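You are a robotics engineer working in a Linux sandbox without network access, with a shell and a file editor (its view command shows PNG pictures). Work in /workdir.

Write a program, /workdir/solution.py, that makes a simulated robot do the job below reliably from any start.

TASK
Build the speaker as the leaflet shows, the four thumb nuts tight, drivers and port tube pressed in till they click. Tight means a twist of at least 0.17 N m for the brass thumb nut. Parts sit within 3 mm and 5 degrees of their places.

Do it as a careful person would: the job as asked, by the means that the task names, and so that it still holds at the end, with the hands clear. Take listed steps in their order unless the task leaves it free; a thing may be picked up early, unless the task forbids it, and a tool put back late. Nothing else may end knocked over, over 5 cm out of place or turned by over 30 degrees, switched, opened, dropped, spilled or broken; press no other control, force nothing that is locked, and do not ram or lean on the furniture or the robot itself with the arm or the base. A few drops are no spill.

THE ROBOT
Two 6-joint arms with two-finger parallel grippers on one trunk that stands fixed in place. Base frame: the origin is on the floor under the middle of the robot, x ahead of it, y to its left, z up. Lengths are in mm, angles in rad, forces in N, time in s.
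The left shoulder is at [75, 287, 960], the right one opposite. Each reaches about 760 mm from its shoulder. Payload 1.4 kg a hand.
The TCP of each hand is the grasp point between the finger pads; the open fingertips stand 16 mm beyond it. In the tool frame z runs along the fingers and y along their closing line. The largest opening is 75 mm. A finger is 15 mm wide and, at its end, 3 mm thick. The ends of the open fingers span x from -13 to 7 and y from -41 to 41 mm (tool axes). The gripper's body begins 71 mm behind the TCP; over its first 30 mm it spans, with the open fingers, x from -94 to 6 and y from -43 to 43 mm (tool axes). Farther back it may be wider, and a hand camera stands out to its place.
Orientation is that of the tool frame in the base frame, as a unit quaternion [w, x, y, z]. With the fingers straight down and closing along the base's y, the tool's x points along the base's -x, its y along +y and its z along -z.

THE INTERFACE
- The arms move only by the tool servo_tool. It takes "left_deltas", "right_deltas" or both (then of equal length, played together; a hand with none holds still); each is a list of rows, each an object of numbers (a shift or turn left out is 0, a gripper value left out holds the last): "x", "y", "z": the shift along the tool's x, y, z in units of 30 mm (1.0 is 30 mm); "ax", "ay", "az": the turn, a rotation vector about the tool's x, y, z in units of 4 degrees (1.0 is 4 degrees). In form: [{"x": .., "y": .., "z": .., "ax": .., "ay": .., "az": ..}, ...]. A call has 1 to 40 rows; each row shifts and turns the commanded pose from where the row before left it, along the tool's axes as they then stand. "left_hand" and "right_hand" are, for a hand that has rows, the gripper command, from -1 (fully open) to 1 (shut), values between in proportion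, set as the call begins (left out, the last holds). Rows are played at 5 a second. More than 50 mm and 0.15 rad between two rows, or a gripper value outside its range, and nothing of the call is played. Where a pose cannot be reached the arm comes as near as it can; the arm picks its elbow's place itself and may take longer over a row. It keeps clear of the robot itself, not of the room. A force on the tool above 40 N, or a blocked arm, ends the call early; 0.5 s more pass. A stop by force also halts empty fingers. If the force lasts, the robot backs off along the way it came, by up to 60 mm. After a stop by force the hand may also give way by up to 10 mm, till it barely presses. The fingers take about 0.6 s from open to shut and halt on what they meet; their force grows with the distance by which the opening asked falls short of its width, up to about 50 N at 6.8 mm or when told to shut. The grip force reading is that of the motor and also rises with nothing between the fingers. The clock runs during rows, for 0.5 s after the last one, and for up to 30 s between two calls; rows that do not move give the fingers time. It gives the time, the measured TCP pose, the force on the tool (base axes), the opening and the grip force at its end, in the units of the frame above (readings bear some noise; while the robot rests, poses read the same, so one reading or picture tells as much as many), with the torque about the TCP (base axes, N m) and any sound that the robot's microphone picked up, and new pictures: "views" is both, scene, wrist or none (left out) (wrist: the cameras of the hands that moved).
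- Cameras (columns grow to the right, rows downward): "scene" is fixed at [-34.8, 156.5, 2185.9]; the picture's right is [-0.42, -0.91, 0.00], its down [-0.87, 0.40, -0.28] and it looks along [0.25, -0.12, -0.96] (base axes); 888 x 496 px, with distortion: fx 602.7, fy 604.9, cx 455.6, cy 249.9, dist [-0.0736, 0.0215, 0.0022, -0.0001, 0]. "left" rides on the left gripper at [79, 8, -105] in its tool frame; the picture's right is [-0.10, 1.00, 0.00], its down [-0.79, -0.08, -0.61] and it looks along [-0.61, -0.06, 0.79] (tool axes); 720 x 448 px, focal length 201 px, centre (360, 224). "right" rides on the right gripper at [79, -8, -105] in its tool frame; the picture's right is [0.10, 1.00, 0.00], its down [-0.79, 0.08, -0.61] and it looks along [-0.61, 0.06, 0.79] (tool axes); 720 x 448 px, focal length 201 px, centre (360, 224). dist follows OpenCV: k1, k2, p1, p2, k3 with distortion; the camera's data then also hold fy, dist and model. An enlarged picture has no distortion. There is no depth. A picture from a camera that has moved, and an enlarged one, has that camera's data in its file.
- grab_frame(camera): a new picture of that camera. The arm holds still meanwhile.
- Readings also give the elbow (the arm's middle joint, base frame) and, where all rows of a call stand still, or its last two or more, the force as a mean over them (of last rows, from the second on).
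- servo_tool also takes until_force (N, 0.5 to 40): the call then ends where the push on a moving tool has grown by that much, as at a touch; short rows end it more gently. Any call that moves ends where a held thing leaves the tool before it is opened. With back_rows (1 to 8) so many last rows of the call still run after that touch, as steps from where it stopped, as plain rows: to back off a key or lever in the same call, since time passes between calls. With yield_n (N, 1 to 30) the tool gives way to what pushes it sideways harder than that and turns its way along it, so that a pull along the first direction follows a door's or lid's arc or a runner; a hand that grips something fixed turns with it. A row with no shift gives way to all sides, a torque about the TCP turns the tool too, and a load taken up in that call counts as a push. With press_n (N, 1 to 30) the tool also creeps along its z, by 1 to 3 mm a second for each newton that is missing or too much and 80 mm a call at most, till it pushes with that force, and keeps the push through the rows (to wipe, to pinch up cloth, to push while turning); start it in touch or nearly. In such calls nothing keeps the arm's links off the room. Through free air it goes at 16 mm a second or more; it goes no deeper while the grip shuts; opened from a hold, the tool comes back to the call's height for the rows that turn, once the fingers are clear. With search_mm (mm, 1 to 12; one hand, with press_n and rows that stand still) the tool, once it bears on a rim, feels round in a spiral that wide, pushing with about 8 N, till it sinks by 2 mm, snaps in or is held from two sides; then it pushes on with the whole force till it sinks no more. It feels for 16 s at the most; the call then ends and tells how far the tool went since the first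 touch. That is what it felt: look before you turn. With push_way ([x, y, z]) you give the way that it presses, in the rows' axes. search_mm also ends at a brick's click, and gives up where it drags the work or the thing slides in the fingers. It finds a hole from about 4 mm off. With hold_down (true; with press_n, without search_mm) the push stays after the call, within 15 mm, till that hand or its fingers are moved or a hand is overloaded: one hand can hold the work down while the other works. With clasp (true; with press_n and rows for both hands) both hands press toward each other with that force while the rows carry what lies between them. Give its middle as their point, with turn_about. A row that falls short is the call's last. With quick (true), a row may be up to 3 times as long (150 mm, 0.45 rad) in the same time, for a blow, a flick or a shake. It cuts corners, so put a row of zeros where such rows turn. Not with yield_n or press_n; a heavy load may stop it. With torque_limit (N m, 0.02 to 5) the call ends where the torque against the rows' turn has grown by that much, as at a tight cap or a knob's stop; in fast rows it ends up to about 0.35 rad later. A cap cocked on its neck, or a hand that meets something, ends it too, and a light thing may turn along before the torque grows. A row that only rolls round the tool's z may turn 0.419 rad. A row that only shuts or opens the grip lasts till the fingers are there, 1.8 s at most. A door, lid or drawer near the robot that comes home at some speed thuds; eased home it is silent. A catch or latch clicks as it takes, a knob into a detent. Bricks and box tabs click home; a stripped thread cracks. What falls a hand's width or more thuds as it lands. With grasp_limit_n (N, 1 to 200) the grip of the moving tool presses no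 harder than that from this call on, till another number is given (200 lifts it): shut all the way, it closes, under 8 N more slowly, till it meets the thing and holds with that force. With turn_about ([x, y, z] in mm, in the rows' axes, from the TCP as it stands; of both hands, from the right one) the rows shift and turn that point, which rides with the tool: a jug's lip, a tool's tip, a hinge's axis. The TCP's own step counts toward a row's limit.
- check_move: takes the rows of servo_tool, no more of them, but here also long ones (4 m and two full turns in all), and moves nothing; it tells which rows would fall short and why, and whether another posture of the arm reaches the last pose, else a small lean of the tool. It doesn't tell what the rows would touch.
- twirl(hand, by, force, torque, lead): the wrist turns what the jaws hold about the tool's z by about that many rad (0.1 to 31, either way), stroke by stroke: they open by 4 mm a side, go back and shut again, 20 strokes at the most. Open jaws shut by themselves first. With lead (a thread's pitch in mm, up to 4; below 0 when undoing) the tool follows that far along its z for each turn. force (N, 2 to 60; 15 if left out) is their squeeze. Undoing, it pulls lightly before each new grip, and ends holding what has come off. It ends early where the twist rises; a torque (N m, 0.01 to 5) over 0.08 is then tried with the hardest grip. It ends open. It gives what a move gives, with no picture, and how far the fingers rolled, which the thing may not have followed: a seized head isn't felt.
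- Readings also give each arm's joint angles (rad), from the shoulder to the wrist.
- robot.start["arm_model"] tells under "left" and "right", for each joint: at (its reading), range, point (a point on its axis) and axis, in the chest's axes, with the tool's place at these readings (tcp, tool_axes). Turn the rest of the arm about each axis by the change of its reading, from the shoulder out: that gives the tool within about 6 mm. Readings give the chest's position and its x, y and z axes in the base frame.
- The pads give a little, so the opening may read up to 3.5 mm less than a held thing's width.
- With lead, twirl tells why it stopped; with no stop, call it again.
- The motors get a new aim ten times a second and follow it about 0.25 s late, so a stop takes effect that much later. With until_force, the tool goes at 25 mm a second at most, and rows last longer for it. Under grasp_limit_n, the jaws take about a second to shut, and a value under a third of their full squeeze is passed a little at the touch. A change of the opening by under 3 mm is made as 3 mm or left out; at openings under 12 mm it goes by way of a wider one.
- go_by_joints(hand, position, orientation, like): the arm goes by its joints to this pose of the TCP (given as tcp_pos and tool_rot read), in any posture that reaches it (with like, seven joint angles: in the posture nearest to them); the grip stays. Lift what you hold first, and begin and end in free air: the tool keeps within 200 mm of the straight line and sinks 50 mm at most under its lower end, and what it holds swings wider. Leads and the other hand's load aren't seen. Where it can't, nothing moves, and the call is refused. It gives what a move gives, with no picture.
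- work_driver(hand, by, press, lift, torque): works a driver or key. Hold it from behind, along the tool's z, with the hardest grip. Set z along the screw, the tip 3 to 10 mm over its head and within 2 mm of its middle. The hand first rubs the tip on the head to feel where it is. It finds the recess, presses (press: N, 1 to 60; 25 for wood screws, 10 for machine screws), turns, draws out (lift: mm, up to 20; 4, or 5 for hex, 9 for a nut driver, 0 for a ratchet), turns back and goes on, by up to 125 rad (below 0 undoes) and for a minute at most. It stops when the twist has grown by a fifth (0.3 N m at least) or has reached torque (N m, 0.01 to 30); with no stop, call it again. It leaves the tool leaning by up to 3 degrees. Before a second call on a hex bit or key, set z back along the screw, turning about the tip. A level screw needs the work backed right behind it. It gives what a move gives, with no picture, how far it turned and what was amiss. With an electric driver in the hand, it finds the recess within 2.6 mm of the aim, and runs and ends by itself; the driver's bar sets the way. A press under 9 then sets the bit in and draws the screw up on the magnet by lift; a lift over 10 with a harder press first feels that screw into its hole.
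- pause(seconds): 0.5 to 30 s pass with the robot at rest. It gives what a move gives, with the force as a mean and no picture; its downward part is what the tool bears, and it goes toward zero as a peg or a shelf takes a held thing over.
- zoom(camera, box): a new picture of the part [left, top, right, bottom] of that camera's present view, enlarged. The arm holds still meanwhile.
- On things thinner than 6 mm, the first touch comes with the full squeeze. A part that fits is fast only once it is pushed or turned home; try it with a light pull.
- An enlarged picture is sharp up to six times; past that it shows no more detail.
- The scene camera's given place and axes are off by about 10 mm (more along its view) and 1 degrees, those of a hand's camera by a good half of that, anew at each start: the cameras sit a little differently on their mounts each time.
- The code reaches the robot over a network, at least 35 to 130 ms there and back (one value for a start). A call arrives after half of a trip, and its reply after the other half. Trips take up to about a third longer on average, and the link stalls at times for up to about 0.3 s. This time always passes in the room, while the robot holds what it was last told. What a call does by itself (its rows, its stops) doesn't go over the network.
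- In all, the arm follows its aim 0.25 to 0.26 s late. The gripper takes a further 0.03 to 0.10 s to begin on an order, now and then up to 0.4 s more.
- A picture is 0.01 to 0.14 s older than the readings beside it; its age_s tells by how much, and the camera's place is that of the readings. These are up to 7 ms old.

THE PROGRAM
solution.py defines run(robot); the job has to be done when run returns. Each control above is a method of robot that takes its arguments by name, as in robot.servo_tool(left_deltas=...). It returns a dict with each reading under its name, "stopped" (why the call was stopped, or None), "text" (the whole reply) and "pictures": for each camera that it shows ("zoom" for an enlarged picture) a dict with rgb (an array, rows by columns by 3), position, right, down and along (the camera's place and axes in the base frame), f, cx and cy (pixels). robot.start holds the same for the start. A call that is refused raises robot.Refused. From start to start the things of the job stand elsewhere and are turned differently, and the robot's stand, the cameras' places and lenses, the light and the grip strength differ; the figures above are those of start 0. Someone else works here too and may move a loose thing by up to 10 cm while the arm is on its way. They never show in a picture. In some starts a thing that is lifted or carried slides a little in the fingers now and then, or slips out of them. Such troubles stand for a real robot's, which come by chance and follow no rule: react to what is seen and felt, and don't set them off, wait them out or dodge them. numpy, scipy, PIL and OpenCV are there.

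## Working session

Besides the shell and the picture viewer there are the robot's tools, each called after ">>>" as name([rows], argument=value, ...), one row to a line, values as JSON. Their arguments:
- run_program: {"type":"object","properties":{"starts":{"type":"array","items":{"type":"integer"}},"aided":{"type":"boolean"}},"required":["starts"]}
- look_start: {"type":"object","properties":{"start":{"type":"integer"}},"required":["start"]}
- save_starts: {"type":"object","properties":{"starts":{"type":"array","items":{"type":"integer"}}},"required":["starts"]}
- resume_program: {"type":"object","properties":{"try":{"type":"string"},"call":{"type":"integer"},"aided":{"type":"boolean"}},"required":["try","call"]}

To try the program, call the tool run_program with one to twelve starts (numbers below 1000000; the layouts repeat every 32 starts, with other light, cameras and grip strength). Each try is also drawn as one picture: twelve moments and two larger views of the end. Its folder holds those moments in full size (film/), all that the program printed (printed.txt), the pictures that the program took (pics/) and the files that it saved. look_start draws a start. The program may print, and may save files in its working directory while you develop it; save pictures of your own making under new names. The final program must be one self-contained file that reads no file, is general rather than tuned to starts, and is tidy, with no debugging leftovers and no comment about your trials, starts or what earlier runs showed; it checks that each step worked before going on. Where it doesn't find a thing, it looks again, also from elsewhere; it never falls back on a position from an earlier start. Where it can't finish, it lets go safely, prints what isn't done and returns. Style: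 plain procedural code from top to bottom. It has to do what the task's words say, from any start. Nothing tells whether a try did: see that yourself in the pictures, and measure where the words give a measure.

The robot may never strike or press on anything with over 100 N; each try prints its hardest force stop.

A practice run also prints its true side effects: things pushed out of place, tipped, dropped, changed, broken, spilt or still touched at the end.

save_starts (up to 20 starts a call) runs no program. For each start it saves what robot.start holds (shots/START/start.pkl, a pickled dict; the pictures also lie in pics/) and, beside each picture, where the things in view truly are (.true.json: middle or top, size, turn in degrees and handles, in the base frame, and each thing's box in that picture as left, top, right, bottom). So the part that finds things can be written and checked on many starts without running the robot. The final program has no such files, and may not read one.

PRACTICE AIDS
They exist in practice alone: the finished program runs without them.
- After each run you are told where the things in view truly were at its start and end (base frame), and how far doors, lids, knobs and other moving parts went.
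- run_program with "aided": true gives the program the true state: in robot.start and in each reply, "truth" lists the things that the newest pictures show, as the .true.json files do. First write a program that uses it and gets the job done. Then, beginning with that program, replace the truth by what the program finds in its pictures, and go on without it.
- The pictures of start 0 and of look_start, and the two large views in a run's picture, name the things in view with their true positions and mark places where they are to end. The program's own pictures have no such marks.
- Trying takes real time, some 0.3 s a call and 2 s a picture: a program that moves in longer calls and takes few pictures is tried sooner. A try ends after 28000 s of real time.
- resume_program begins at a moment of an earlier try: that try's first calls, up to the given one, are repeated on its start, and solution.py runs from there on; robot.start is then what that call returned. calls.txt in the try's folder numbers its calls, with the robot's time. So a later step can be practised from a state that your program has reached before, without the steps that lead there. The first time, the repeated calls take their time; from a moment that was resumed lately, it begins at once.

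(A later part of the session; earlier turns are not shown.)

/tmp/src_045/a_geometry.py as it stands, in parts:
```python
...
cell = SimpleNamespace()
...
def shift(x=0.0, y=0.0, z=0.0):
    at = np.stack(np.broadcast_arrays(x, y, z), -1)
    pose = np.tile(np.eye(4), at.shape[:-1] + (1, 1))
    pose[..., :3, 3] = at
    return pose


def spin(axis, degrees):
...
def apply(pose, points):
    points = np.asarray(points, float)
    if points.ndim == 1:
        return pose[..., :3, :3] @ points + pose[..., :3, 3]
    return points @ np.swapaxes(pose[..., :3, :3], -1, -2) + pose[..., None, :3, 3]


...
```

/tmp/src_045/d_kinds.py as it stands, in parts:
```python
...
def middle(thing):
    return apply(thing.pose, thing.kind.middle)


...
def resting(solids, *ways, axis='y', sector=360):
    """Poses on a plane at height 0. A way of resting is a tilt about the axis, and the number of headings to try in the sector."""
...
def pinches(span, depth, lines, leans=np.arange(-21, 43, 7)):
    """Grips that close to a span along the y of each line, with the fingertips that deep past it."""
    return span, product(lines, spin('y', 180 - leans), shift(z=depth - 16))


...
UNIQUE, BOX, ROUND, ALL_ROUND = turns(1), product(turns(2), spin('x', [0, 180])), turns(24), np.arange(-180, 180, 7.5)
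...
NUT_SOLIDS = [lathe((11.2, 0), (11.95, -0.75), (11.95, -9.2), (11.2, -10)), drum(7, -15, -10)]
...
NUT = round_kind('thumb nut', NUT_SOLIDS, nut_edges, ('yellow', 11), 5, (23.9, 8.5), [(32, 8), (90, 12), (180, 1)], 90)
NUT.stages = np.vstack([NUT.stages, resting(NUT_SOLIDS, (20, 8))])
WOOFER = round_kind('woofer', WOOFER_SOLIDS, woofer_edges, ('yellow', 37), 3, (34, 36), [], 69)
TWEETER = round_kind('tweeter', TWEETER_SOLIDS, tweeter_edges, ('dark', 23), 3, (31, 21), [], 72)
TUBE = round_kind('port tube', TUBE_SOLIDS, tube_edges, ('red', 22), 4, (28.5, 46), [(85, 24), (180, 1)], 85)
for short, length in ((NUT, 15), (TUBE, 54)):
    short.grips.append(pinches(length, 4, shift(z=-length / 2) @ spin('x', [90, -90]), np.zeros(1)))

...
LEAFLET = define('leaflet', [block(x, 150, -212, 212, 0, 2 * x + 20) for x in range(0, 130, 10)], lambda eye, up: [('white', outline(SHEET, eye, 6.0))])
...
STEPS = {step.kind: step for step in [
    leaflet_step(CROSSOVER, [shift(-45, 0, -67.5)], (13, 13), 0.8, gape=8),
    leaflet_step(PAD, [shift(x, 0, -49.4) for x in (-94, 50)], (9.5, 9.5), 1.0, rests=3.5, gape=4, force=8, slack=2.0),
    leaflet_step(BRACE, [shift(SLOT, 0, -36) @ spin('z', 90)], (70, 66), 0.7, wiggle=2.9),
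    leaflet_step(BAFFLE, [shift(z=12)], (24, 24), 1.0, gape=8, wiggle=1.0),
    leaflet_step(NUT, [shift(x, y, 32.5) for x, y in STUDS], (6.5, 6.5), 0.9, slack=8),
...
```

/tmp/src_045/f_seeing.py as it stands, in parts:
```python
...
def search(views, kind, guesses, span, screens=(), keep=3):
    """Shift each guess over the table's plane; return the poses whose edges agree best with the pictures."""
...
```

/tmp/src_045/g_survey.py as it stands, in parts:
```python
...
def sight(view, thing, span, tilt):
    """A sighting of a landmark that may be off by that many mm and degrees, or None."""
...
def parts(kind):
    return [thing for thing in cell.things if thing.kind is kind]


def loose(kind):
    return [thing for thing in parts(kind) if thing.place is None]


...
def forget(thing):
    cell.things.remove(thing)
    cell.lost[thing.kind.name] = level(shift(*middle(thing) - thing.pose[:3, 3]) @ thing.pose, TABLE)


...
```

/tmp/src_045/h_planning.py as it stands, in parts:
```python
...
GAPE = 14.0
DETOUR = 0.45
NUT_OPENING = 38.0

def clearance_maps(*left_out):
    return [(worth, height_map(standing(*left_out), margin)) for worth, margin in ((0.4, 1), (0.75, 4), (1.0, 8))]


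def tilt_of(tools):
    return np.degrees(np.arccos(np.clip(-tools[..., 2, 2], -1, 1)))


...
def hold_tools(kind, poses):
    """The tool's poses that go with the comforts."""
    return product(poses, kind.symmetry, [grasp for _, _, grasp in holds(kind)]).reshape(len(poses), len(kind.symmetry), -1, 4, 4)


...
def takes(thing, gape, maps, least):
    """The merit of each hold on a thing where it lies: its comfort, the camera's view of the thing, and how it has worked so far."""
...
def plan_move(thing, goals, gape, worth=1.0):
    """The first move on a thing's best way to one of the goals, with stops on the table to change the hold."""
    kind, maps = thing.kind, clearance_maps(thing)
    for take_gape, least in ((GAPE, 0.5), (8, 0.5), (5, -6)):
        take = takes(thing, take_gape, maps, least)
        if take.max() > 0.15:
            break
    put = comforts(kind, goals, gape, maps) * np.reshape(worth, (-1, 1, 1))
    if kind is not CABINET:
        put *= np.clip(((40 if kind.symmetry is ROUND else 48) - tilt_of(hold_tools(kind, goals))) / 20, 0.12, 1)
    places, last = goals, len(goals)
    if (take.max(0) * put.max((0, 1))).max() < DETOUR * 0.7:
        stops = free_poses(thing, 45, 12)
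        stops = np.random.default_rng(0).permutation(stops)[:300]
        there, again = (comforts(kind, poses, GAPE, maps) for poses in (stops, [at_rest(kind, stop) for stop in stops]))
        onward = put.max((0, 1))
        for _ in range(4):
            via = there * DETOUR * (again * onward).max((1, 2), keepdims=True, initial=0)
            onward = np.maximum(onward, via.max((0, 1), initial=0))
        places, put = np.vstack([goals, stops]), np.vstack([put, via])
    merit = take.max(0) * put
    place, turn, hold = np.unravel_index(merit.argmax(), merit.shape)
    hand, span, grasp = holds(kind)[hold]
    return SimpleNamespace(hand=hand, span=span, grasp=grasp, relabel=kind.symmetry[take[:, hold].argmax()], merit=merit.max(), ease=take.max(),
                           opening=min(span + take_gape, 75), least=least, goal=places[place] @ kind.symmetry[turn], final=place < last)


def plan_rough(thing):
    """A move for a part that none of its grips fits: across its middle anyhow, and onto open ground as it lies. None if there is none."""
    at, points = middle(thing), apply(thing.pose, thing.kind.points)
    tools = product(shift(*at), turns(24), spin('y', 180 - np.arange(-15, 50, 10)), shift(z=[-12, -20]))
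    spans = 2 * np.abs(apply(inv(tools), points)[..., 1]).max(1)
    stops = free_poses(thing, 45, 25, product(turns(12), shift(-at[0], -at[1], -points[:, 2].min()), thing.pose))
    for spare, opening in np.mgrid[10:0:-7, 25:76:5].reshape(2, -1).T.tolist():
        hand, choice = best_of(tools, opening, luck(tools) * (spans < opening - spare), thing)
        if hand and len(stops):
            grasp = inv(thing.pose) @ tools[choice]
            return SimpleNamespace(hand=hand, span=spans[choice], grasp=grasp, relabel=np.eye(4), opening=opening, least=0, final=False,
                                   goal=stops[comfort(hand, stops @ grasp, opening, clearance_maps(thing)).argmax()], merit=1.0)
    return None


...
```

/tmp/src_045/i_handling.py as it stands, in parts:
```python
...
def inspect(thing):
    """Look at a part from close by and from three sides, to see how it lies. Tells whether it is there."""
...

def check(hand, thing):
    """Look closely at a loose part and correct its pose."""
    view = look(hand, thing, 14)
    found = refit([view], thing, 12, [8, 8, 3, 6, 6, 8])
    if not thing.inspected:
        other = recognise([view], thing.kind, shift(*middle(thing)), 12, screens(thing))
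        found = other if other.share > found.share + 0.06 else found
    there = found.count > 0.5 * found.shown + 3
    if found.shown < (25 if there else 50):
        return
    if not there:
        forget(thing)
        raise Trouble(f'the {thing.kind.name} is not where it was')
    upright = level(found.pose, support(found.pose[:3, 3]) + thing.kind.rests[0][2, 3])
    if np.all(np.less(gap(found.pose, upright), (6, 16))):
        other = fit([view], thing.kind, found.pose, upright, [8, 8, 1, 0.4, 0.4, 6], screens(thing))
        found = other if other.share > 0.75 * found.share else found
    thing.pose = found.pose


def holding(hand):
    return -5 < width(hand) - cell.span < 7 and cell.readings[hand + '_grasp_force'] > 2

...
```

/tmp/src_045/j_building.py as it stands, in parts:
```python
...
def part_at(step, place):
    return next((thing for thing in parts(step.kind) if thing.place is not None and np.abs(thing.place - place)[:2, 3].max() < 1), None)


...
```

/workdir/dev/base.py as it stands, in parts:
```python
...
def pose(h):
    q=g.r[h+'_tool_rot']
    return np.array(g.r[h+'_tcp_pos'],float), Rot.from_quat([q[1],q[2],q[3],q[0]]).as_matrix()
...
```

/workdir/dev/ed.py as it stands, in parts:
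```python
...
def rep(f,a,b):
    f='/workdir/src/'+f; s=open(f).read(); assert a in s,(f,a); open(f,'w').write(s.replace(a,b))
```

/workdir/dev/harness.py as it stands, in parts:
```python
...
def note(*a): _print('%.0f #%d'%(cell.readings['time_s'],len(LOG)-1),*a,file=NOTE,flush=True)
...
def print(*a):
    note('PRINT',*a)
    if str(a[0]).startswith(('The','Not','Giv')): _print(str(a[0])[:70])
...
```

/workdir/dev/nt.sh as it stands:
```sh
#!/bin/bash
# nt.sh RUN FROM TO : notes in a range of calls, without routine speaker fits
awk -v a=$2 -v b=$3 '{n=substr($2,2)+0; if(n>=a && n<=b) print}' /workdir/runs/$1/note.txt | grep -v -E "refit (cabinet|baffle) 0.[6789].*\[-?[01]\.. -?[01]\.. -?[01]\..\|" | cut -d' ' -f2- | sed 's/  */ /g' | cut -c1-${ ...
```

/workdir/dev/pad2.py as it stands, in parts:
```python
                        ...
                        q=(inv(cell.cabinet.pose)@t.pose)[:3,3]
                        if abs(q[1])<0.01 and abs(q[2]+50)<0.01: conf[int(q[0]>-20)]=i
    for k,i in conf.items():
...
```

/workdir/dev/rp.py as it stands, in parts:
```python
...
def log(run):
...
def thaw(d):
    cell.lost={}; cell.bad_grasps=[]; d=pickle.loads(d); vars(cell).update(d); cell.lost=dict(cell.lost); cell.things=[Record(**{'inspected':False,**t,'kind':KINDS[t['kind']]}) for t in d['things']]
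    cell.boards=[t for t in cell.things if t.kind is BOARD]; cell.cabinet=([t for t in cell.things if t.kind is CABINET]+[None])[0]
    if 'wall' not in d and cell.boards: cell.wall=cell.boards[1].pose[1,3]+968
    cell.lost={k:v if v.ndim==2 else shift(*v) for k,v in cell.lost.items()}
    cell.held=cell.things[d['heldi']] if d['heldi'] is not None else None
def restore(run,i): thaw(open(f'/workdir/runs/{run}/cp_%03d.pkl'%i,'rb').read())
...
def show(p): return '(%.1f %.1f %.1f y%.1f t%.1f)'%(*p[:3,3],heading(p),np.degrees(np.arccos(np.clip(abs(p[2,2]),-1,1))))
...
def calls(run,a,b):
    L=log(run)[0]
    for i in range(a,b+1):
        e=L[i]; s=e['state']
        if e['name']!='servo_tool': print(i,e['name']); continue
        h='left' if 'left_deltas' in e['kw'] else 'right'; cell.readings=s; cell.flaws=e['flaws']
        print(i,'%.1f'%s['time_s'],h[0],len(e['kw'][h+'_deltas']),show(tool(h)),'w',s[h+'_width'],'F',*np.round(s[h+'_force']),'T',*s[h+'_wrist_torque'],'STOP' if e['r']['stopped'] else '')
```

```bash
cd /workdir/dev; sed -i 's/abs(q\[2\]+50)<0.01/abs(q[2]+49.4)<0.01/' pad2.py; python3 pad2.py 045 041 | grep " C " | awk '{print}' | cut -c1-90; cd ..; dev/nt.sh 045_start185 228 560 170 | grep -E "PRINT|FORGET|TAKE|inspected|SET DOWN|taken" | sed 's/TRUE.*//' | awk '!s[substr($0,6,60)]++' | sed -n 1,45p
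```

```text
045_start160 0 107 C [-1. -1.] [-0.6 -0.8] 0.68 82 [-119.    4.  196.] f1204
045_start160 1 153 C [-0.3 -0.6] [-0.5 -0.5] 0.66 105 [ -3. -94. 214.] f1168
045_start165 0 119 C [-1.5  0.2] [-1.2  0. ] 0.64 88 [  -7. -110.  184.] f1051
045_start165 1 142 C [-0.2 -0.2] [-0.3  0.3] 0.68 95 [ -9. -95. 164.] f791
045_start166 0 91 C [-1.2 -1.5] [-1.3 -1.5] 0.76 106 [-92.   8. 203.] f1204
045_start166 1 112 C [0.5 0.6] [0.3 1. ] 0.64 85 [ -10. -118.  186.] f1085
045_start168 0 109 C [0.8 0. ] [1.2 0.7] 0.66 78 [  -8. -123.  179.] f952
045_start168 1 131 C [-0.7  1.6] [-1.2  1.5] 0.63 99 [  -7. -103.  213.] f1149
045_start171 0 93 C [ 0. -1.] [ 0.2 -1.1] 0.75 109 [-85.   9. 192.] f1205
045_start171 1 115 C [0.  0.6] [0.5 0.5] 0.68 108 [-10. -92. 197.] f1102
045_start175 0 91 C [-1.4 -0.3] [-0.3  0.3] 0.62 74 [ -13. -126.  186.] f1059
045_start175 1 112 C [ 0.1 -1.8] [ 0.1 -1.6] 0.67 92 [  -9. -110.  201.] f1137
045_start179 0 118 C [ 0.5 -0.2] [0.6 0.1] 0.65 83 [   0. -116.  175.] f977
045_start179 1 140 C [ 0.5 -1.7] [ 0.5 -1.5] 0.66 91 [  -0. -106.  200.] f1193
045_start181 0 107 C [0.9 0.9] [1.1 0.8] 0.62 71 [ -2. 110. 154.] f875
045_start181 1 130 C [-0.7 -1.3] [-0.6 -0.8] 0.63 86 [  -9. -110.  202.] f1199
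045_start183 0 130 C [0.7 0.7] [0.8 0.6] 0.77 116 [-87.   9. 211.] f1204
045_start183 1 168 C [ 1.  -0.8] [ 1.1 -1.1] 0.63 89 [  10. -111.  207.] f1184
045_start184 0 105 C [-0.3 -0.6] [-0.5 -0.4] 0.67 80 [  -8. -113.  169.] f929
045_start184 1 127 C [-0.2  0.1] [-0.5  0.5] 0.66 73 [  -8. -123.  154.] f857
045_start185 0 96 C [-1.3 -1.4] [-1.2 -1.1] 0.65 74 [  -8. -125.  172.] f981
045_start185 1 119 C [0.9 0.5] [0.7 0.3] 0.71 106 [  -3. -105.  208.] f1190
045_start189 0 91 C [-1.   1.5] [-1.   1.3] 0.57 74 [  -4. -128.  189.] f1072
045_start189 1 136 C [-1.4 -0.7] [-1.6 -0.2] 0.69 98 [  -5. -107.  207.] f1145
041_start128 0 91 C [-0.3  0.3] [-0.3  0.3] 0.73 103 [-94.  16. 199.] f1204
041_start128 1 119 C [-0.9  0.3] [-1.3  0.3] 0.69 100 [ 13. 107. 193.] f1123
041_start133 0 94 C [-0.2  0.6] [-0.6  0.8] 0.77 136 [-80.  13. 210.] f1204
041_start133 1 141 C [ 0.1 -1.8] [ 0. -2.] 0.68 97 [  11. -105.  210.] f1204
041_start134 0 91 C [-0.   0.1] [-0.4  0.2] 0.67 95 [-92.   6. 201.] f1204
041_start134 1 113 C [ 0.3 -0.9] [ 0.  -0.6] 0.65 79 [  -6. -117.  180.] f1048
041_start136 0 136 C [-1.2 -0.4] [-1.2 -0.5] 0.69 99 [-92.  20. 205.] f1204
041_start136 1 161 C [-0.9 -1.2] [-1.2 -0.3] 0.59 85 [ -19. -111.  199.] f1140
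041_start139 0 108 C [ 1.2 -0.1] [1.3 0.2] 0.76 133 [-84.   2. 213.] f1204
041_start139 1 157 C [-1.3  1. ] [-1.3  0.7] 0.67 97 [  10. -104.  193.] f1130
041_start143 0 157 C [ 0.  -0.1] [ 0.3 -0.4] 0.63 82 [ -12. -107.  161.] f812
041_start143 1 200 C [-0.2 -0.5] [-0.2 -0.3] 0.69 102 [-15. -94. 187.] f1016
041_start147 0 94 C [0.3 0.9] [0.5 0.8] 0.71 102 [-94.   6. 202.] f1204
041_start147 1 116 C [ 0.6 -0.6] [ 0.6 -0.4] 0.69 101 [  -6. -103.  203.] f1173
041_start149 0 114 C [0.8 1.1] [1.3 0.5] 0.63 73 [ -3. 116. 163.] f909
041_start149 1 137 C [-1.4  0.8] [-1.4  1.1] 0.68 104 [  -8. -104.  214.] f1204
041_start151 0 94 C [-0.  -1.6] [ 0.2 -2. ] 0.71 93 [-105.    3.  201.] f1204
041_start151 1 132 C [ 0.4 -1. ] [ 0.8 -0.8] 0.67 99 [  12. -102.  206.] f1150
041_start152 0 108 C [0.6 0.6] [0.7 1. ] 0.70 93 [-96.  10. 185.] f1205
041_start152 1 135 C [ 0.2 -1.4] [ 0.5 -1.5] 0.66 67 [ -10. -134.  154.] f933
041_start153 0 142 C [-1.2  0.3] [-1.  1.] 0.64 86 [ -12. -113.  180.] f961
041_start153 1 211 C [ 0.8 -1.3] [ 1.  -1.5] 0.72 110 [ 16. -93. 203.] f1140
041_start157 0 118 C [-0.3  0.8] [-0.3  1.5] 0.61 80 [  -9. -111.  166.] f860
041_start157 1 138 C [1.  0.2] [ 0.7 -0.3] 0.67 98 [  -8. -102.  194.] f1061
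#231 TAKE thumb nut (718.0 -276.1 755.2 y-8.1 t2.1) right span 23.9 (708.6 -277.2 757.8 y-171.7 t50.8) merit 0.05 stop (419.5 -319.5 764.5 y-45.0 t20.0)
#235 PRINT something is in the way at the thumb nut; trying again
#240 TAKE thumb nut (704.6 -160.3 753.4 y-0.2 t0.9) right span 23.9 (696.5 -162.5 757.0 y-165.1 t44.2) merit 0.05 stop (419.5 -319.5 764.5 y-45.0 t20.0)
#246 taken F [-1.3 -0.9 -0.9] T [ 0.01 -0.07 0.01] w 22.5 g 56.5 
#246 SET DOWN (419.5 -319.5 764.5 y-45.0 t20.0)
#256 TAKE thumb nut (416.6 -313.6 763.5 y-44.1 t0.8) right span 23.9 (416.1 -312.0 770.4 y106.0 t8.3) merit 0.98 final (356.6 -112.7 857.5 y29.7 t0.0)
#262 taken F [-0.6 -0.2 -1.9] T [-0.02 0.01 0. ] w 22.7 g 57.1 
#280 TAKE thumb nut (718.6 -266.1 755.1 y-8.0 t2.0) right span 23.9 (709.9 -269.6 757.8 y-157.2 t50.6) merit 0.00 stop (419.5 -319.5 764.5 y-45.0 t20.0)
#283 FORGET thumb nut (718.6 -266.1 755.1 y-8.0 t2.0)
#283 PRINT the thumb nut is not where it was; trying again
#294 inspected True (718.3 -270.4 748.3 y76.9 t47.0) up 0.68 
#296 TAKE thumb nut (718.3 -265.0 753.5 y76.9 t47.0) right span 26.102346547364164 (704.1 -270.4 762.5 y-180.0 t45.0) merit 1.00 stop (556.1 -313.6 763.3 y46.9 t47.0)
#301 PRINT the thumb nut was missed; trying again
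#301 FORGET thumb nut (718.5 -260.9 753.5 y77.7 t46.9)
#313 inspected True (729.9 -271.5 749.0 y-12.7 t89.9) up -0.00 
#315 FORGET thumb nut (731.1 -264.1 749.0 y-12.7 t89.9)
#315 PRINT no way was found to bring a thumb nut to its place; trying again
#326 inspected True (730.0 -272.9 749.3 y-156.3 t90.0) up -0.00 
#328 FORGET thumb nut (731.1 -265.5 749.3 y-156.3 t90.0)
#339 inspected True (730.2 -274.2 749.1 y171.0 t90.0) up 0.00 
#341 FORGET thumb nut (731.4 -266.8 749.1 y171.0 t90.0)
#352 inspected True (730.0 -274.0 749.2 y-8.1 t90.0) up 0.00 
#354 FORGET thumb nut (731.1 -266.6 749.2 y-8.1 t90.0)
#365 inspected True (730.1 -273.9 749.3 y-7.1 t90.0) up 0.00 
#367 FORGET thumb nut (731.2 -266.4 749.3 y-7.1 t90.0)
#378 inspected True (730.1 -273.8 749.1 y172.0 t90.0) up -0.00 
#380 FORGET thumb nut (731.3 -266.4 749.1 y172.0 t90.0)
#391 inspected True (730.0 -274.3 748.8 y172.9 t90.0) up -0.00 
#393 FORGET thumb nut (731.1 -266.9 748.7 y172.9 t90.0)
#404 inspected True (730.2 -274.6 749.2 y172.6 t90.0) up -0.00 
#406 FORGET thumb nut (731.3 -267.2 749.2 y172.6 t90.0)
#417 inspected True (730.0 -274.3 749.1 y-6.2 t89.9) up 0.00 
#419 FORGET thumb nut (731.2 -266.9 749.1 y-6.2 t89.9)
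#430 inspected True (730.1 -274.6 749.3 y161.2 t90.0) up 0.00 
#432 FORGET thumb nut (731.2 -267.2 749.3 y161.2 t90.0)
#443 inspected True (730.0 -274.5 749.1 y-10.6 t90.0) up -0.00 
#445 FORGET thumb nut (731.1 -267.1 749.1 y-10.6 t90.0)
#456 inspected True (730.0 -273.4 749.2 y60.9 t90.0) up 0.00 
#458 FORGET thumb nut (731.2 -266.0 749.2 y60.9 t90.0)
#469 inspected True (730.0 -272.7 749.0 y-9.0 t90.0) up -0.00 
#471 FORGET thumb nut (731.2 -265.3 749.0 y-9.0 t90.0)
#482 inspected True (730.0 -273.6 749.0 y167.7 t90.0) up 0.00 
#484 FORGET thumb nut (731.1 -266.2 749.1 y167.7 t90.0)
#495 inspected True (729.9 -273.8 749.2 y-7.5 t89.9) up 0.00 
#497 TAKE thumb nut (731.1 -266.4 749.2 y-7.5 t89.9) right span 15 (721.2 -272.5 757.3 y171.2 t47.5) merit 0.00 stop (411.8 -449.6 760.0 y60.0 t90.0)
```

```bash
cd /workdir/dev; cat > t2.py <<'E'
from rp import *
import re,os,sys
for d in sorted(glob.glob('/workdir/runs/045_*')+glob.glob('/workdir/runs/041_*')+glob.glob('/workdir/runs/040_*')):
    run=os.path.basename(d); cp=None; seen=set()
    for l in open(d+'/note.txt'):
        m=re.search(r'#(\d+) CHECKPOINT fill',l)
        if m: cp=int(m.group(1))
        m=re.search(r'TAKE (.+?) \((\S+) (\S+) (\S+) .*merit (\S+)',l)
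        if m and cp and float(m.group(5))<0.2:
            restore(run,cp); at=np.array([float(m.group(k)) for k in (2,3,4)])
            c=[t for t in cell.things if t.kind.name==m.group(1) and np.linalg.norm(t.pose[:3,3]-at)<12]
            key=(m.group(1),*np.round(at/30))
            if not c or key in seen: continue
            seen.add(key); thing=c[0]
            e=takes(thing,GAPE,clearance_maps(thing),0.5).max()
            if e>0.2: continue
            others=sorted((t for k in STEPS for t in loose(k) if t is not thing),key=lambda t:np.linalg.norm(middle(t)-at))[:3]
            print(run,cp,thing.kind.name,show(thing.pose),'merit',m.group(5),'ease %.2f'%e,'g8 %.2f'%takes(thing,8,clearance_maps(thing),0.5).max(),[(o.kind.name[:5],'%.2f'%takes(thing,GAPE,clearance_maps(thing,o),0.5).max()) for o in others],flush=True)
E
python3 t2.py; python3 - <<'E'
import sys; sys.path.insert(0,'/workdir/dev')
from rp import *
calls('045_start185',232,236)
E
```

```text
040_start121 283 thumb nut (714.7 -271.5 754.5 y7.4 t4.1) merit 0.00 ease 0.00 g8 0.00 [('woofe', '0.00'), ('woofe', '0.00'), ('tweet', '0.00')]
040_start124 357 thumb nut (260.0 -269.2 753.8 y178.9 t29.6) merit 0.17 ease 0.00 g8 0.00 [('woofe', '0.00'), ('tweet', '0.00'), ('port ', '0.00')]
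040_start126 95 damping pad (329.1 98.0 774.6 y-75.3 t2.1) merit 0.11 ease 0.00 g8 0.33 [('woofe', '0.00'), ('dampi', '0.00'), ('baffl', '0.00')]
041_start143 136 damping pad (485.9 163.7 774.9 y-134.0 t0.6) merit 0.11 ease 0.00 g8 0.17 [('baffl', '0.00'), ('thumb', '0.00'), ('windo', '0.00')]
041_start151 336 thumb nut (242.4 -429.4 756.8 y1.1 t24.4) merit 0.18 ease 0.18 g8 0.18 [('woofe', '0.18'), ('tweet', '0.18'), ('woofe', '0.18')]
041_start152 310 thumb nut (532.4 -460.6 764.9 y-40.7 t47.5) merit 0.02 ease 0.00 g8 0.17 [('port ', '0.71'), ('woofe', '0.00'), ('tweet', '0.00')]
041_start153 346 thumb nut (703.9 -160.0 752.4 y3.3 t0.7) merit 0.06 ease 0.00 g8 0.00 [('woofe', '0.00'), ('tweet', '0.00'), ('woofe', '0.00')]
045_start183 99 damping pad (372.3 5.3 776.1 y-75.1 t0.6) merit 0.14 ease 0.00 g8 0.38 [('woofe', '0.00'), ('baffl', '0.00'), ('dampi', '0.00')]
045_start185 229 thumb nut (718.0 -276.1 755.2 y-8.1 t2.1) merit 0.05 ease 0.00 g8 0.00 [('woofe', '0.00'), ('thumb', '0.00'), ('woofe', '0.00')]
045_start185 238 thumb nut (704.6 -160.3 753.4 y-0.2 t0.9) merit 0.05 ease 0.14 g8 0.14 [('thumb', '0.14'), ('woofe', '0.14'), ('tweet', '0.14')]
232 517.6 r 32 (710.6 -284.6 811.9 y-171.7 t51.1) w 29.4 F 0.0 0.0 1.0 T -0.03 0.03 0.0 
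233 zoom
234 zoom
235 521.4 r 13 (710.9 -274.4 763.1 y-171.2 t51.6) w 29.4 F -2.0 -1.0 1.0 T -0.06 0.02 0.02 
236 524.8 r 14 (709.0 -275.1 891.1 y-171.5 t50.6) w 29.4 F -2.0 -0.0 -1.0 T 0.0 -0.01 -0.05 
```

```bash
cd /workdir/dev; grep -n -A22 "def fingers" ../src/c_shapes.py | head -50; cat > t2.py <<'E'
from rp import *
cases=[('040_start121',283,(714,-271)),('041_start153',346,(704,-160)),('045_start185',229,(718,-276)),('045_start185',238,(704,-160)),('043_start153',444,(707,-160)),('045_start185',315,(731,-264)),('040_start124',357,(260,-269)),('041_start152',310,(532,-460))]
g0=list(NUT.grips)
for run,cp,at in cases:
    if cp==315: thaw(log(run)[0][313]['world']); thing=parts(NUT)[-1]; thing.pose=shift(731.1,-264.1,749)@spin('z',-12.7)@spin('x',90)
    else: restore(run,cp)
    thing=min(parts(NUT),key=lambda t:np.linalg.norm(middle(t)[:2]-at))
    w=min(loose(WOOFER),key=lambda t:np.linalg.norm(middle(t)[:2]-at))
    print(run,cp,show(thing.pose),'rim',apply(cell.boards[1].pose,np.array([160,0,0]))[0].round(),'leaflet',parts(LEAFLET)[0].pose[:2,3])
    for name,grips in (('now',g0),('shallow',[pinches(23.9,2,shift(z=-3),np.arange(-135,136,7.5))])):
        NUT.grips=grips
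        for out in ((thing,),(thing,w)):
            maps=clearance_maps(*out); r=[]
            for gape,least in ((14,.5),(14,-2.5),(14,-5),(8,.5),(8,-2.5),(5,-6)):
                t=takes(thing,gape,maps,least); k=np.unravel_index(t.argmax(),t.shape); tl=hold_tools(NUT,thing.pose[None])[0][k]
                r.append('%.2f/t%.0f'%(t.max(),tilt_of(tl)) if t.max()>0 else '   -    ')
            print('   ',name.ljust(8),len(out),*r)
    NUT.grips=g0
E
python3 t2.py
```

```text
93:def fingers(opening):
94-    sections = [block(back, 6, opening / 2, opening / 2 + thick, z, z)[::2] for z, back, thick in FINGER]
95-    return [np.vstack(pair) * (1, side, 1) for side in (1, -1) for pair in zip(sections, sections[1:])]
96-
97-
98-FINGER_POINTS = skin(fingers(0)[:4], 5.0)
99-BODY_POINTS = np.vstack([skin(HAND_BODY, 9.0), skin(WRIST_BODY, 18.0)])
100-MOTOR_POINTS = skin([block(-92, -20, -29, 29, WRIST - 29, WRIST + 29)], 14.0)
101-
102-
103-def hand_points(opening):
104-    finger = FINGER_POINTS + (0, opening / 2, 0)
105-    return np.vstack([finger, finger * (1, -1, 1), BODY_POINTS])
106-
107-
108-def fingertip_edges(opening):
109-    """The outline of both fingertips as the hand's own camera sees it."""
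110-    corners = np.array([(6, 11.5, -20), (6, 7.6, -11), (6, 3.2, 15.2), (6, 2.5, 16), (6, 0.4, 15.6), (-6, 0, 15.5), (-17, 0, 2), (-26, 0, -12)])
111-    edges = loop(corners + (0, opening / 2, 0), 0.7)
112-    edges = edges[:np.argmin(np.linalg.norm(edges[:, :3] - corners[-1] - (0, opening / 2, 0), axis=1))]
113-    return np.vstack([edges, flip(edges * (1, -1, 1, 1, -1, 1))])
114-
115-
040_start121 283 (714.7 -271.5 754.5 y7.4 t4.1) rim 707.0 leaflet [ 763.69 -108.49]
    now      1    -        -        -        -        -     0.08/t49
    now      2    -        -        -        -        -     0.37/t49
    shallow  1    -     0.08/t49 0.08/t49    -     0.08/t49 0.15/t49
    shallow  2    -     0.20/t49 0.21/t49    -     0.20/t49 0.42/t50
041_start153 346 (703.9 -160.0 752.4 y3.3 t0.7) rim 707.0 leaflet [ 762.2  -105.75]
    now      1    -     0.16/t44 0.16/t44    -     0.16/t44 0.16/t44
    now      2    -     0.16/t44 0.16/t44    -     0.16/t44 0.16/t44
    shallow  1 0.22/t44 0.22/t44 0.22/t44 0.22/t44 0.22/t44 0.22/t44
    shallow  2 0.22/t44 0.22/t44 0.22/t44 0.22/t44 0.22/t44 0.22/t44
045_start185 229 (718.0 -276.1 755.2 y-8.1 t2.1) rim 707.0 leaflet [ 762.95 -106.65]
    now      1    -        -     0.15/t51    -        -     0.15/t51
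    now      2    -        -     0.39/t51    -        -     0.52/t51
    shallow  1 0.01/t43 0.15/t51 0.19/t51 0.01/t43 0.15/t51 0.20/t51
    shallow  2 0.01/t43 0.39/t51 0.39/t51 0.21/t51 0.39/t51 0.52/t51
045_start185 238 (704.6 -160.3 753.4 y-0.2 t0.9) rim 707.0 leaflet [ 762.95 -106.65]
    now      1 0.14/t44 0.14/t44 0.14/t44 0.14/t44 0.14/t44 0.14/t44
    now      2 0.14/t44 0.14/t44 0.14/t44 0.14/t44 0.14/t44 0.14/t44
    shallow  1 0.20/t44 0.20/t44 0.20/t52 0.20/t44 0.20/t44 0.20/t52
    shallow  2 0.20/t44 0.20/t44 0.20/t52 0.20/t44 0.20/t44 0.20/t52
043_start153 444 (707.5 -159.7 752.3 y3.5 t0.6) rim 707.0 leaflet [ 762.2  -105.75]
    now      1    -        -        -        -        -        -    
    now      2    -        -        -        -        -        -    
    shallow  1 0.01/t44 0.01/t44 0.01/t44 0.01/t44 0.01/t44 0.01/t44
    shallow  2 0.01/t44 0.01/t44 0.01/t44 0.01/t44 0.01/t44 0.01/t44
045_start185 315 (731.1 -264.1 749.0 y-12.7 t90.0) rim 707.0 leaflet [ 762.95 -106.65]
    now      1    -        -        -        -        -        -    
    now      2    -        -        -        -        -        -    
    shallow  1    -        -        -        -        -        -    
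    shallow  2    -        -        -        -        -        -    
040_start124 357 (260.0 -269.2 753.8 y178.9 t29.6) rim 595.0 leaflet [647.14  60.58]
    now      1    -     0.44/t21 0.54/t26    -     0.29/t16 0.54/t26
    now      2    -     0.44/t21 0.54/t26    -     0.29/t16 0.54/t26
    shallow  1 0.54/t26 0.54/t26 0.56/t33 0.44/t21 0.54/t26 0.71/t16
    shallow  2 0.54/t26 0.71/t16 0.71/t16 0.44/t21 0.54/t26 0.71/t16
041_start152 310 (532.4 -460.6 764.9 y-40.7 t47.5) rim 708.0 leaflet [719.27 -39.65]
    now      1    -        -        -     0.17/t45 0.17/t45 0.17/t13
    now      2    -        -        -     0.17/t45 0.17/t45 0.17/t13
    shallow  1    -        -        -     0.17/t45 0.17/t13 0.28/t35
    shallow  2    -        -        -     0.17/t45 0.17/t13 0.28/t35
```

```bash
cd /workdir/dev && cat > t1.py <<'E'
from ed import *
rep('h_planning.py',"""    for take_gape, least in ((GAPE, 0.5), (8, 0.5), (5, -6)):
        take = takes(thing, take_gape, maps, least)
        if take.max() > 0.15:
            break
""","""    ways = [(takes(thing, take_gape, maps, least), appeal, take_gape, least) for appeal, take_gape, least in APPROACHES]
    take, _, take_gape, least = max(ways, key=lambda way: way[0].max() * way[1])
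""")
rep('h_planning.py',"""DETOUR = 0.45
""","""APPROACHES = [(1.0, GAPE, 0.5), (0.22, GAPE, -2.5), (0.17, 8, 0.5), (0.06, GAPE, -6), (0.03, 5, -6)]  # appeal, gape, least headroom
DETOUR = 0.45
""")
rep('h_planning.py',"180 - np.arange(-15, 50, 10))","180 - np.r_[-15:50:10, 50])")
rep('d_kinds.py',"""NUT.stages = np.vstack([NUT.stages, resting(NUT_SOLIDS, (20, 8))])
""","""NUT.stages = np.vstack([NUT.stages, resting(NUT_SOLIDS, (20, 8))])
NUT.grips.append(pinches(23.9, 2, shift(z=-3), np.array([44, 50])))
""")
rep('d_kinds.py',"spin('x', [90, -90]), np.zeros(1))","spin('x', [90, -90]), np.array([-5, 0, 5]))")
rep('i_handling.py','''    """Look closely at a loose part and correct its pose."""''','''    """Look closely at a loose part and correct its pose. Tells whether enough of it was in sight."""''')
rep('i_handling.py',"""    if found.shown < (25 if there else 50):
        return
""","""    if found.shown < (25 if there else 50):
        return False
""")
rep('i_handling.py',"""    thing.pose = found.pose


def holding""","""    thing.pose = found.pose
    return True


def holding""")
rep('i_handling.py',"""    else:
        check(hand, thing)
""","""    elif not check(hand, thing) and not thing.inspected:
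        if not inspect(thing):
            forget(thing)
        return False
""")
E
python3 t1.py; cd ..; dev/build.sh dev/x0.py; cd dev; cat > t2.py <<'E'
from rp import *
import time
cases=[('040_start121',283,(714,-271)),('041_start153',346,(704,-160)),('045_start185',229,(718,-276)),('045_start185',238,(704,-160)),('043_start153',444,(707,-160)),('045_start185',315,(731,-264)),('040_start124',357,(260,-269)),('041_start152',310,(532,-460))]
for run,cp,at in cases:
    if cp==315: thaw(log(run)[0][313]['world']); thing=parts(NUT)[-1]; thing.pose=shift(731.1,-264.1,749)@spin('z',-12.7)@spin('x',90)
    else: restore(run,cp)
    thing=min(parts(NUT),key=lambda t:np.linalg.norm(middle(t)[:2]-at)); step=STEPS[NUT]
    place=[p for p in step.places if not part_at(step,p)][0]
    goal = cell.cabinet.pose @ shift(z=step.rests) @ place
    t=time.time(); p=plan_move(thing,goal[None],step.gape)
    print(run,cp,show(thing.pose),p.hand,'merit %.2f ease %.2f'%(p.merit,p.ease),p.opening,p.least,show(thing.pose@p.relabel@p.grasp),p.final,show(p.goal),'%.1f'%(time.time()-t), (lambda r:r and (r.opening,show(thing.pose@r.grasp)))(plan_rough(thing)))
E
python3 t2.py
```

```text
040_start121 283 (714.7 -271.5 754.5 y7.4 t4.1) right merit 0.01 ease 0.07 37.9 -2.5 (704.4 -273.0 761.1 y-174.9 t46.6) True (437.2 132.9 857.5 y45.1 t0.0) 2.8 None
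041_start153 346 (703.9 -160.0 752.4 y3.3 t0.7) right merit 0.18 ease 0.52 37.9 0.5 (693.3 -160.6 758.5 y-176.9 t49.3) False (419.4 -364.8 764.5 y-45.0 t20.0) 2.7 (35, '(688.5 -160.0 757.7 y180.0 t50.0)')
045_start185 229 (718.0 -276.1 755.2 y-8.1 t2.1) right merit 0.07 ease 0.19 37.9 0.5 (707.5 -274.4 761.5 y173.7 t48.6) False (419.5 -319.5 764.5 y-45.0 t20.0) 2.9 None
045_start185 238 (704.6 -160.3 753.4 y-0.2 t0.9) right merit 0.17 ease 0.50 37.9 0.5 (694.0 -160.3 759.5 y-179.8 t49.2) False (419.5 -319.5 764.5 y-45.0 t20.0) 2.9 (35, '(689.2 -160.4 758.7 y180.0 t50.0)')
043_start153 444 (707.5 -159.7 752.3 y3.5 t0.6) right merit 0.03 ease 0.50 37.9 0.5 (696.8 -160.3 758.4 y-176.7 t49.4) True (439.0 135.8 857.5 y45.0 t0.0) 2.7 (35, '(692.1 -159.6 757.7 y-180.0 t50.0)')
045_start185 315 (731.1 -264.1 749.0 y-12.7 t90.0) right merit 0.00 ease 0.17 29.0 -6 (723.8 -254.8 756.7 y167.3 t50.0) False (414.5 -414.8 760.0 y-30.0 t90.0) 2.7 (30, '(717.4 -256.8 761.9 y180.0 t50.0)')
040_start124 357 (260.0 -269.2 753.8 y178.9 t29.6) right merit 0.16 ease 0.44 37.9 -2.5 (262.2 -264.6 760.7 y-141.9 t20.7) False (258.5 -81.6 756.5 y-60.9 t20.0) 5.5 (35, '(265.4 -268.6 767.2 y-180.0 t5.0)')
041_start152 310 (532.4 -460.6 764.9 y-40.7 t47.5) right merit 0.02 ease 0.17 31.9 0.5 (525.7 -461.2 772.9 y166.9 t18.4) False (468.2 -443.0 764.5 y-45.0 t20.0) 2.8 (40, '(526.7 -459.5 771.7 y60.0 t5.0)')
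```

```bash
cd /workdir/dev && cat > t1.py <<'E'
from ed import *
rep('h_planning.py',"""        put *= np.clip(((40 if kind.symmetry is ROUND else 48) - tilt_of(hold_tools(kind, goals))) / 20, 0.12, 1)
""","""        put *= np.interp(tilt_of(hold_tools(kind, goals)) - 8 * (kind.symmetry is not ROUND), (20, 38, 52), (1, 0.12, 0.02))
""")
E
python3 t1.py; cd ..; dev/build.sh dev/x0.py; cd dev; python3 t2.py | cut -c1-200
```

```text
040_start121 283 (714.7 -271.5 754.5 y7.4 t4.1) right merit 0.00 ease 0.07 37.9 -2.5 (704.4 -273.0 761.1 y-174.9 t46.6) False (509.6 -4.8 755.0 y90.0 t0.0) 3.0 None
041_start153 346 (703.9 -160.0 752.4 y3.3 t0.7) right merit 0.18 ease 0.52 37.9 0.5 (693.3 -160.6 758.5 y-176.9 t49.3) False (419.4 -364.8 764.5 y-45.0 t20.0) 2.9 (35, '(688.5 -160.0 757.7 y180.0 t50.
045_start185 229 (718.0 -276.1 755.2 y-8.1 t2.1) right merit 0.07 ease 0.19 37.9 0.5 (707.5 -274.4 761.5 y173.7 t48.6) False (419.5 -319.5 764.5 y-45.0 t20.0) 3.0 None
045_start185 238 (704.6 -160.3 753.4 y-0.2 t0.9) right merit 0.17 ease 0.50 37.9 0.5 (694.0 -160.3 759.5 y-179.8 t49.2) False (419.5 -319.5 764.5 y-45.0 t20.0) 2.9 (35, '(689.2 -160.4 758.7 y180.0 t50
043_start153 444 (707.5 -159.7 752.3 y3.5 t0.6) right merit 0.02 ease 0.50 37.9 0.5 (696.8 -160.3 758.4 y-176.7 t49.4) False (414.5 -415.1 760.0 y-120.0 t90.0) 2.7 (35, '(692.1 -159.6 757.7 y-180.0 t5
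045_start185 315 (731.1 -264.1 749.0 y-12.7 t90.0) right merit 0.00 ease 0.17 29.0 -6 (723.8 -254.8 756.7 y167.3 t50.0) False (414.5 -279.8 760.0 y-30.0 t90.0) 2.9 (30, '(717.4 -256.8 761.9 y180.0 t50
040_start124 357 (260.0 -269.2 753.8 y178.9 t29.6) right merit 0.16 ease 0.44 37.9 -2.5 (262.2 -264.6 760.7 y-141.9 t20.7) False (258.5 -81.6 756.5 y-60.9 t20.0) 5.6 (35, '(265.4 -268.6 767.2 y-180.0 
041_start152 310 (532.4 -460.6 764.9 y-40.7 t47.5) right merit 0.02 ease 0.17 31.9 0.5 (525.7 -461.2 772.9 y166.9 t18.4) False (468.2 -443.0 764.5 y-45.0 t20.0) 2.9 (40, '(526.7 -459.5 771.7 y60.0 t5.
```

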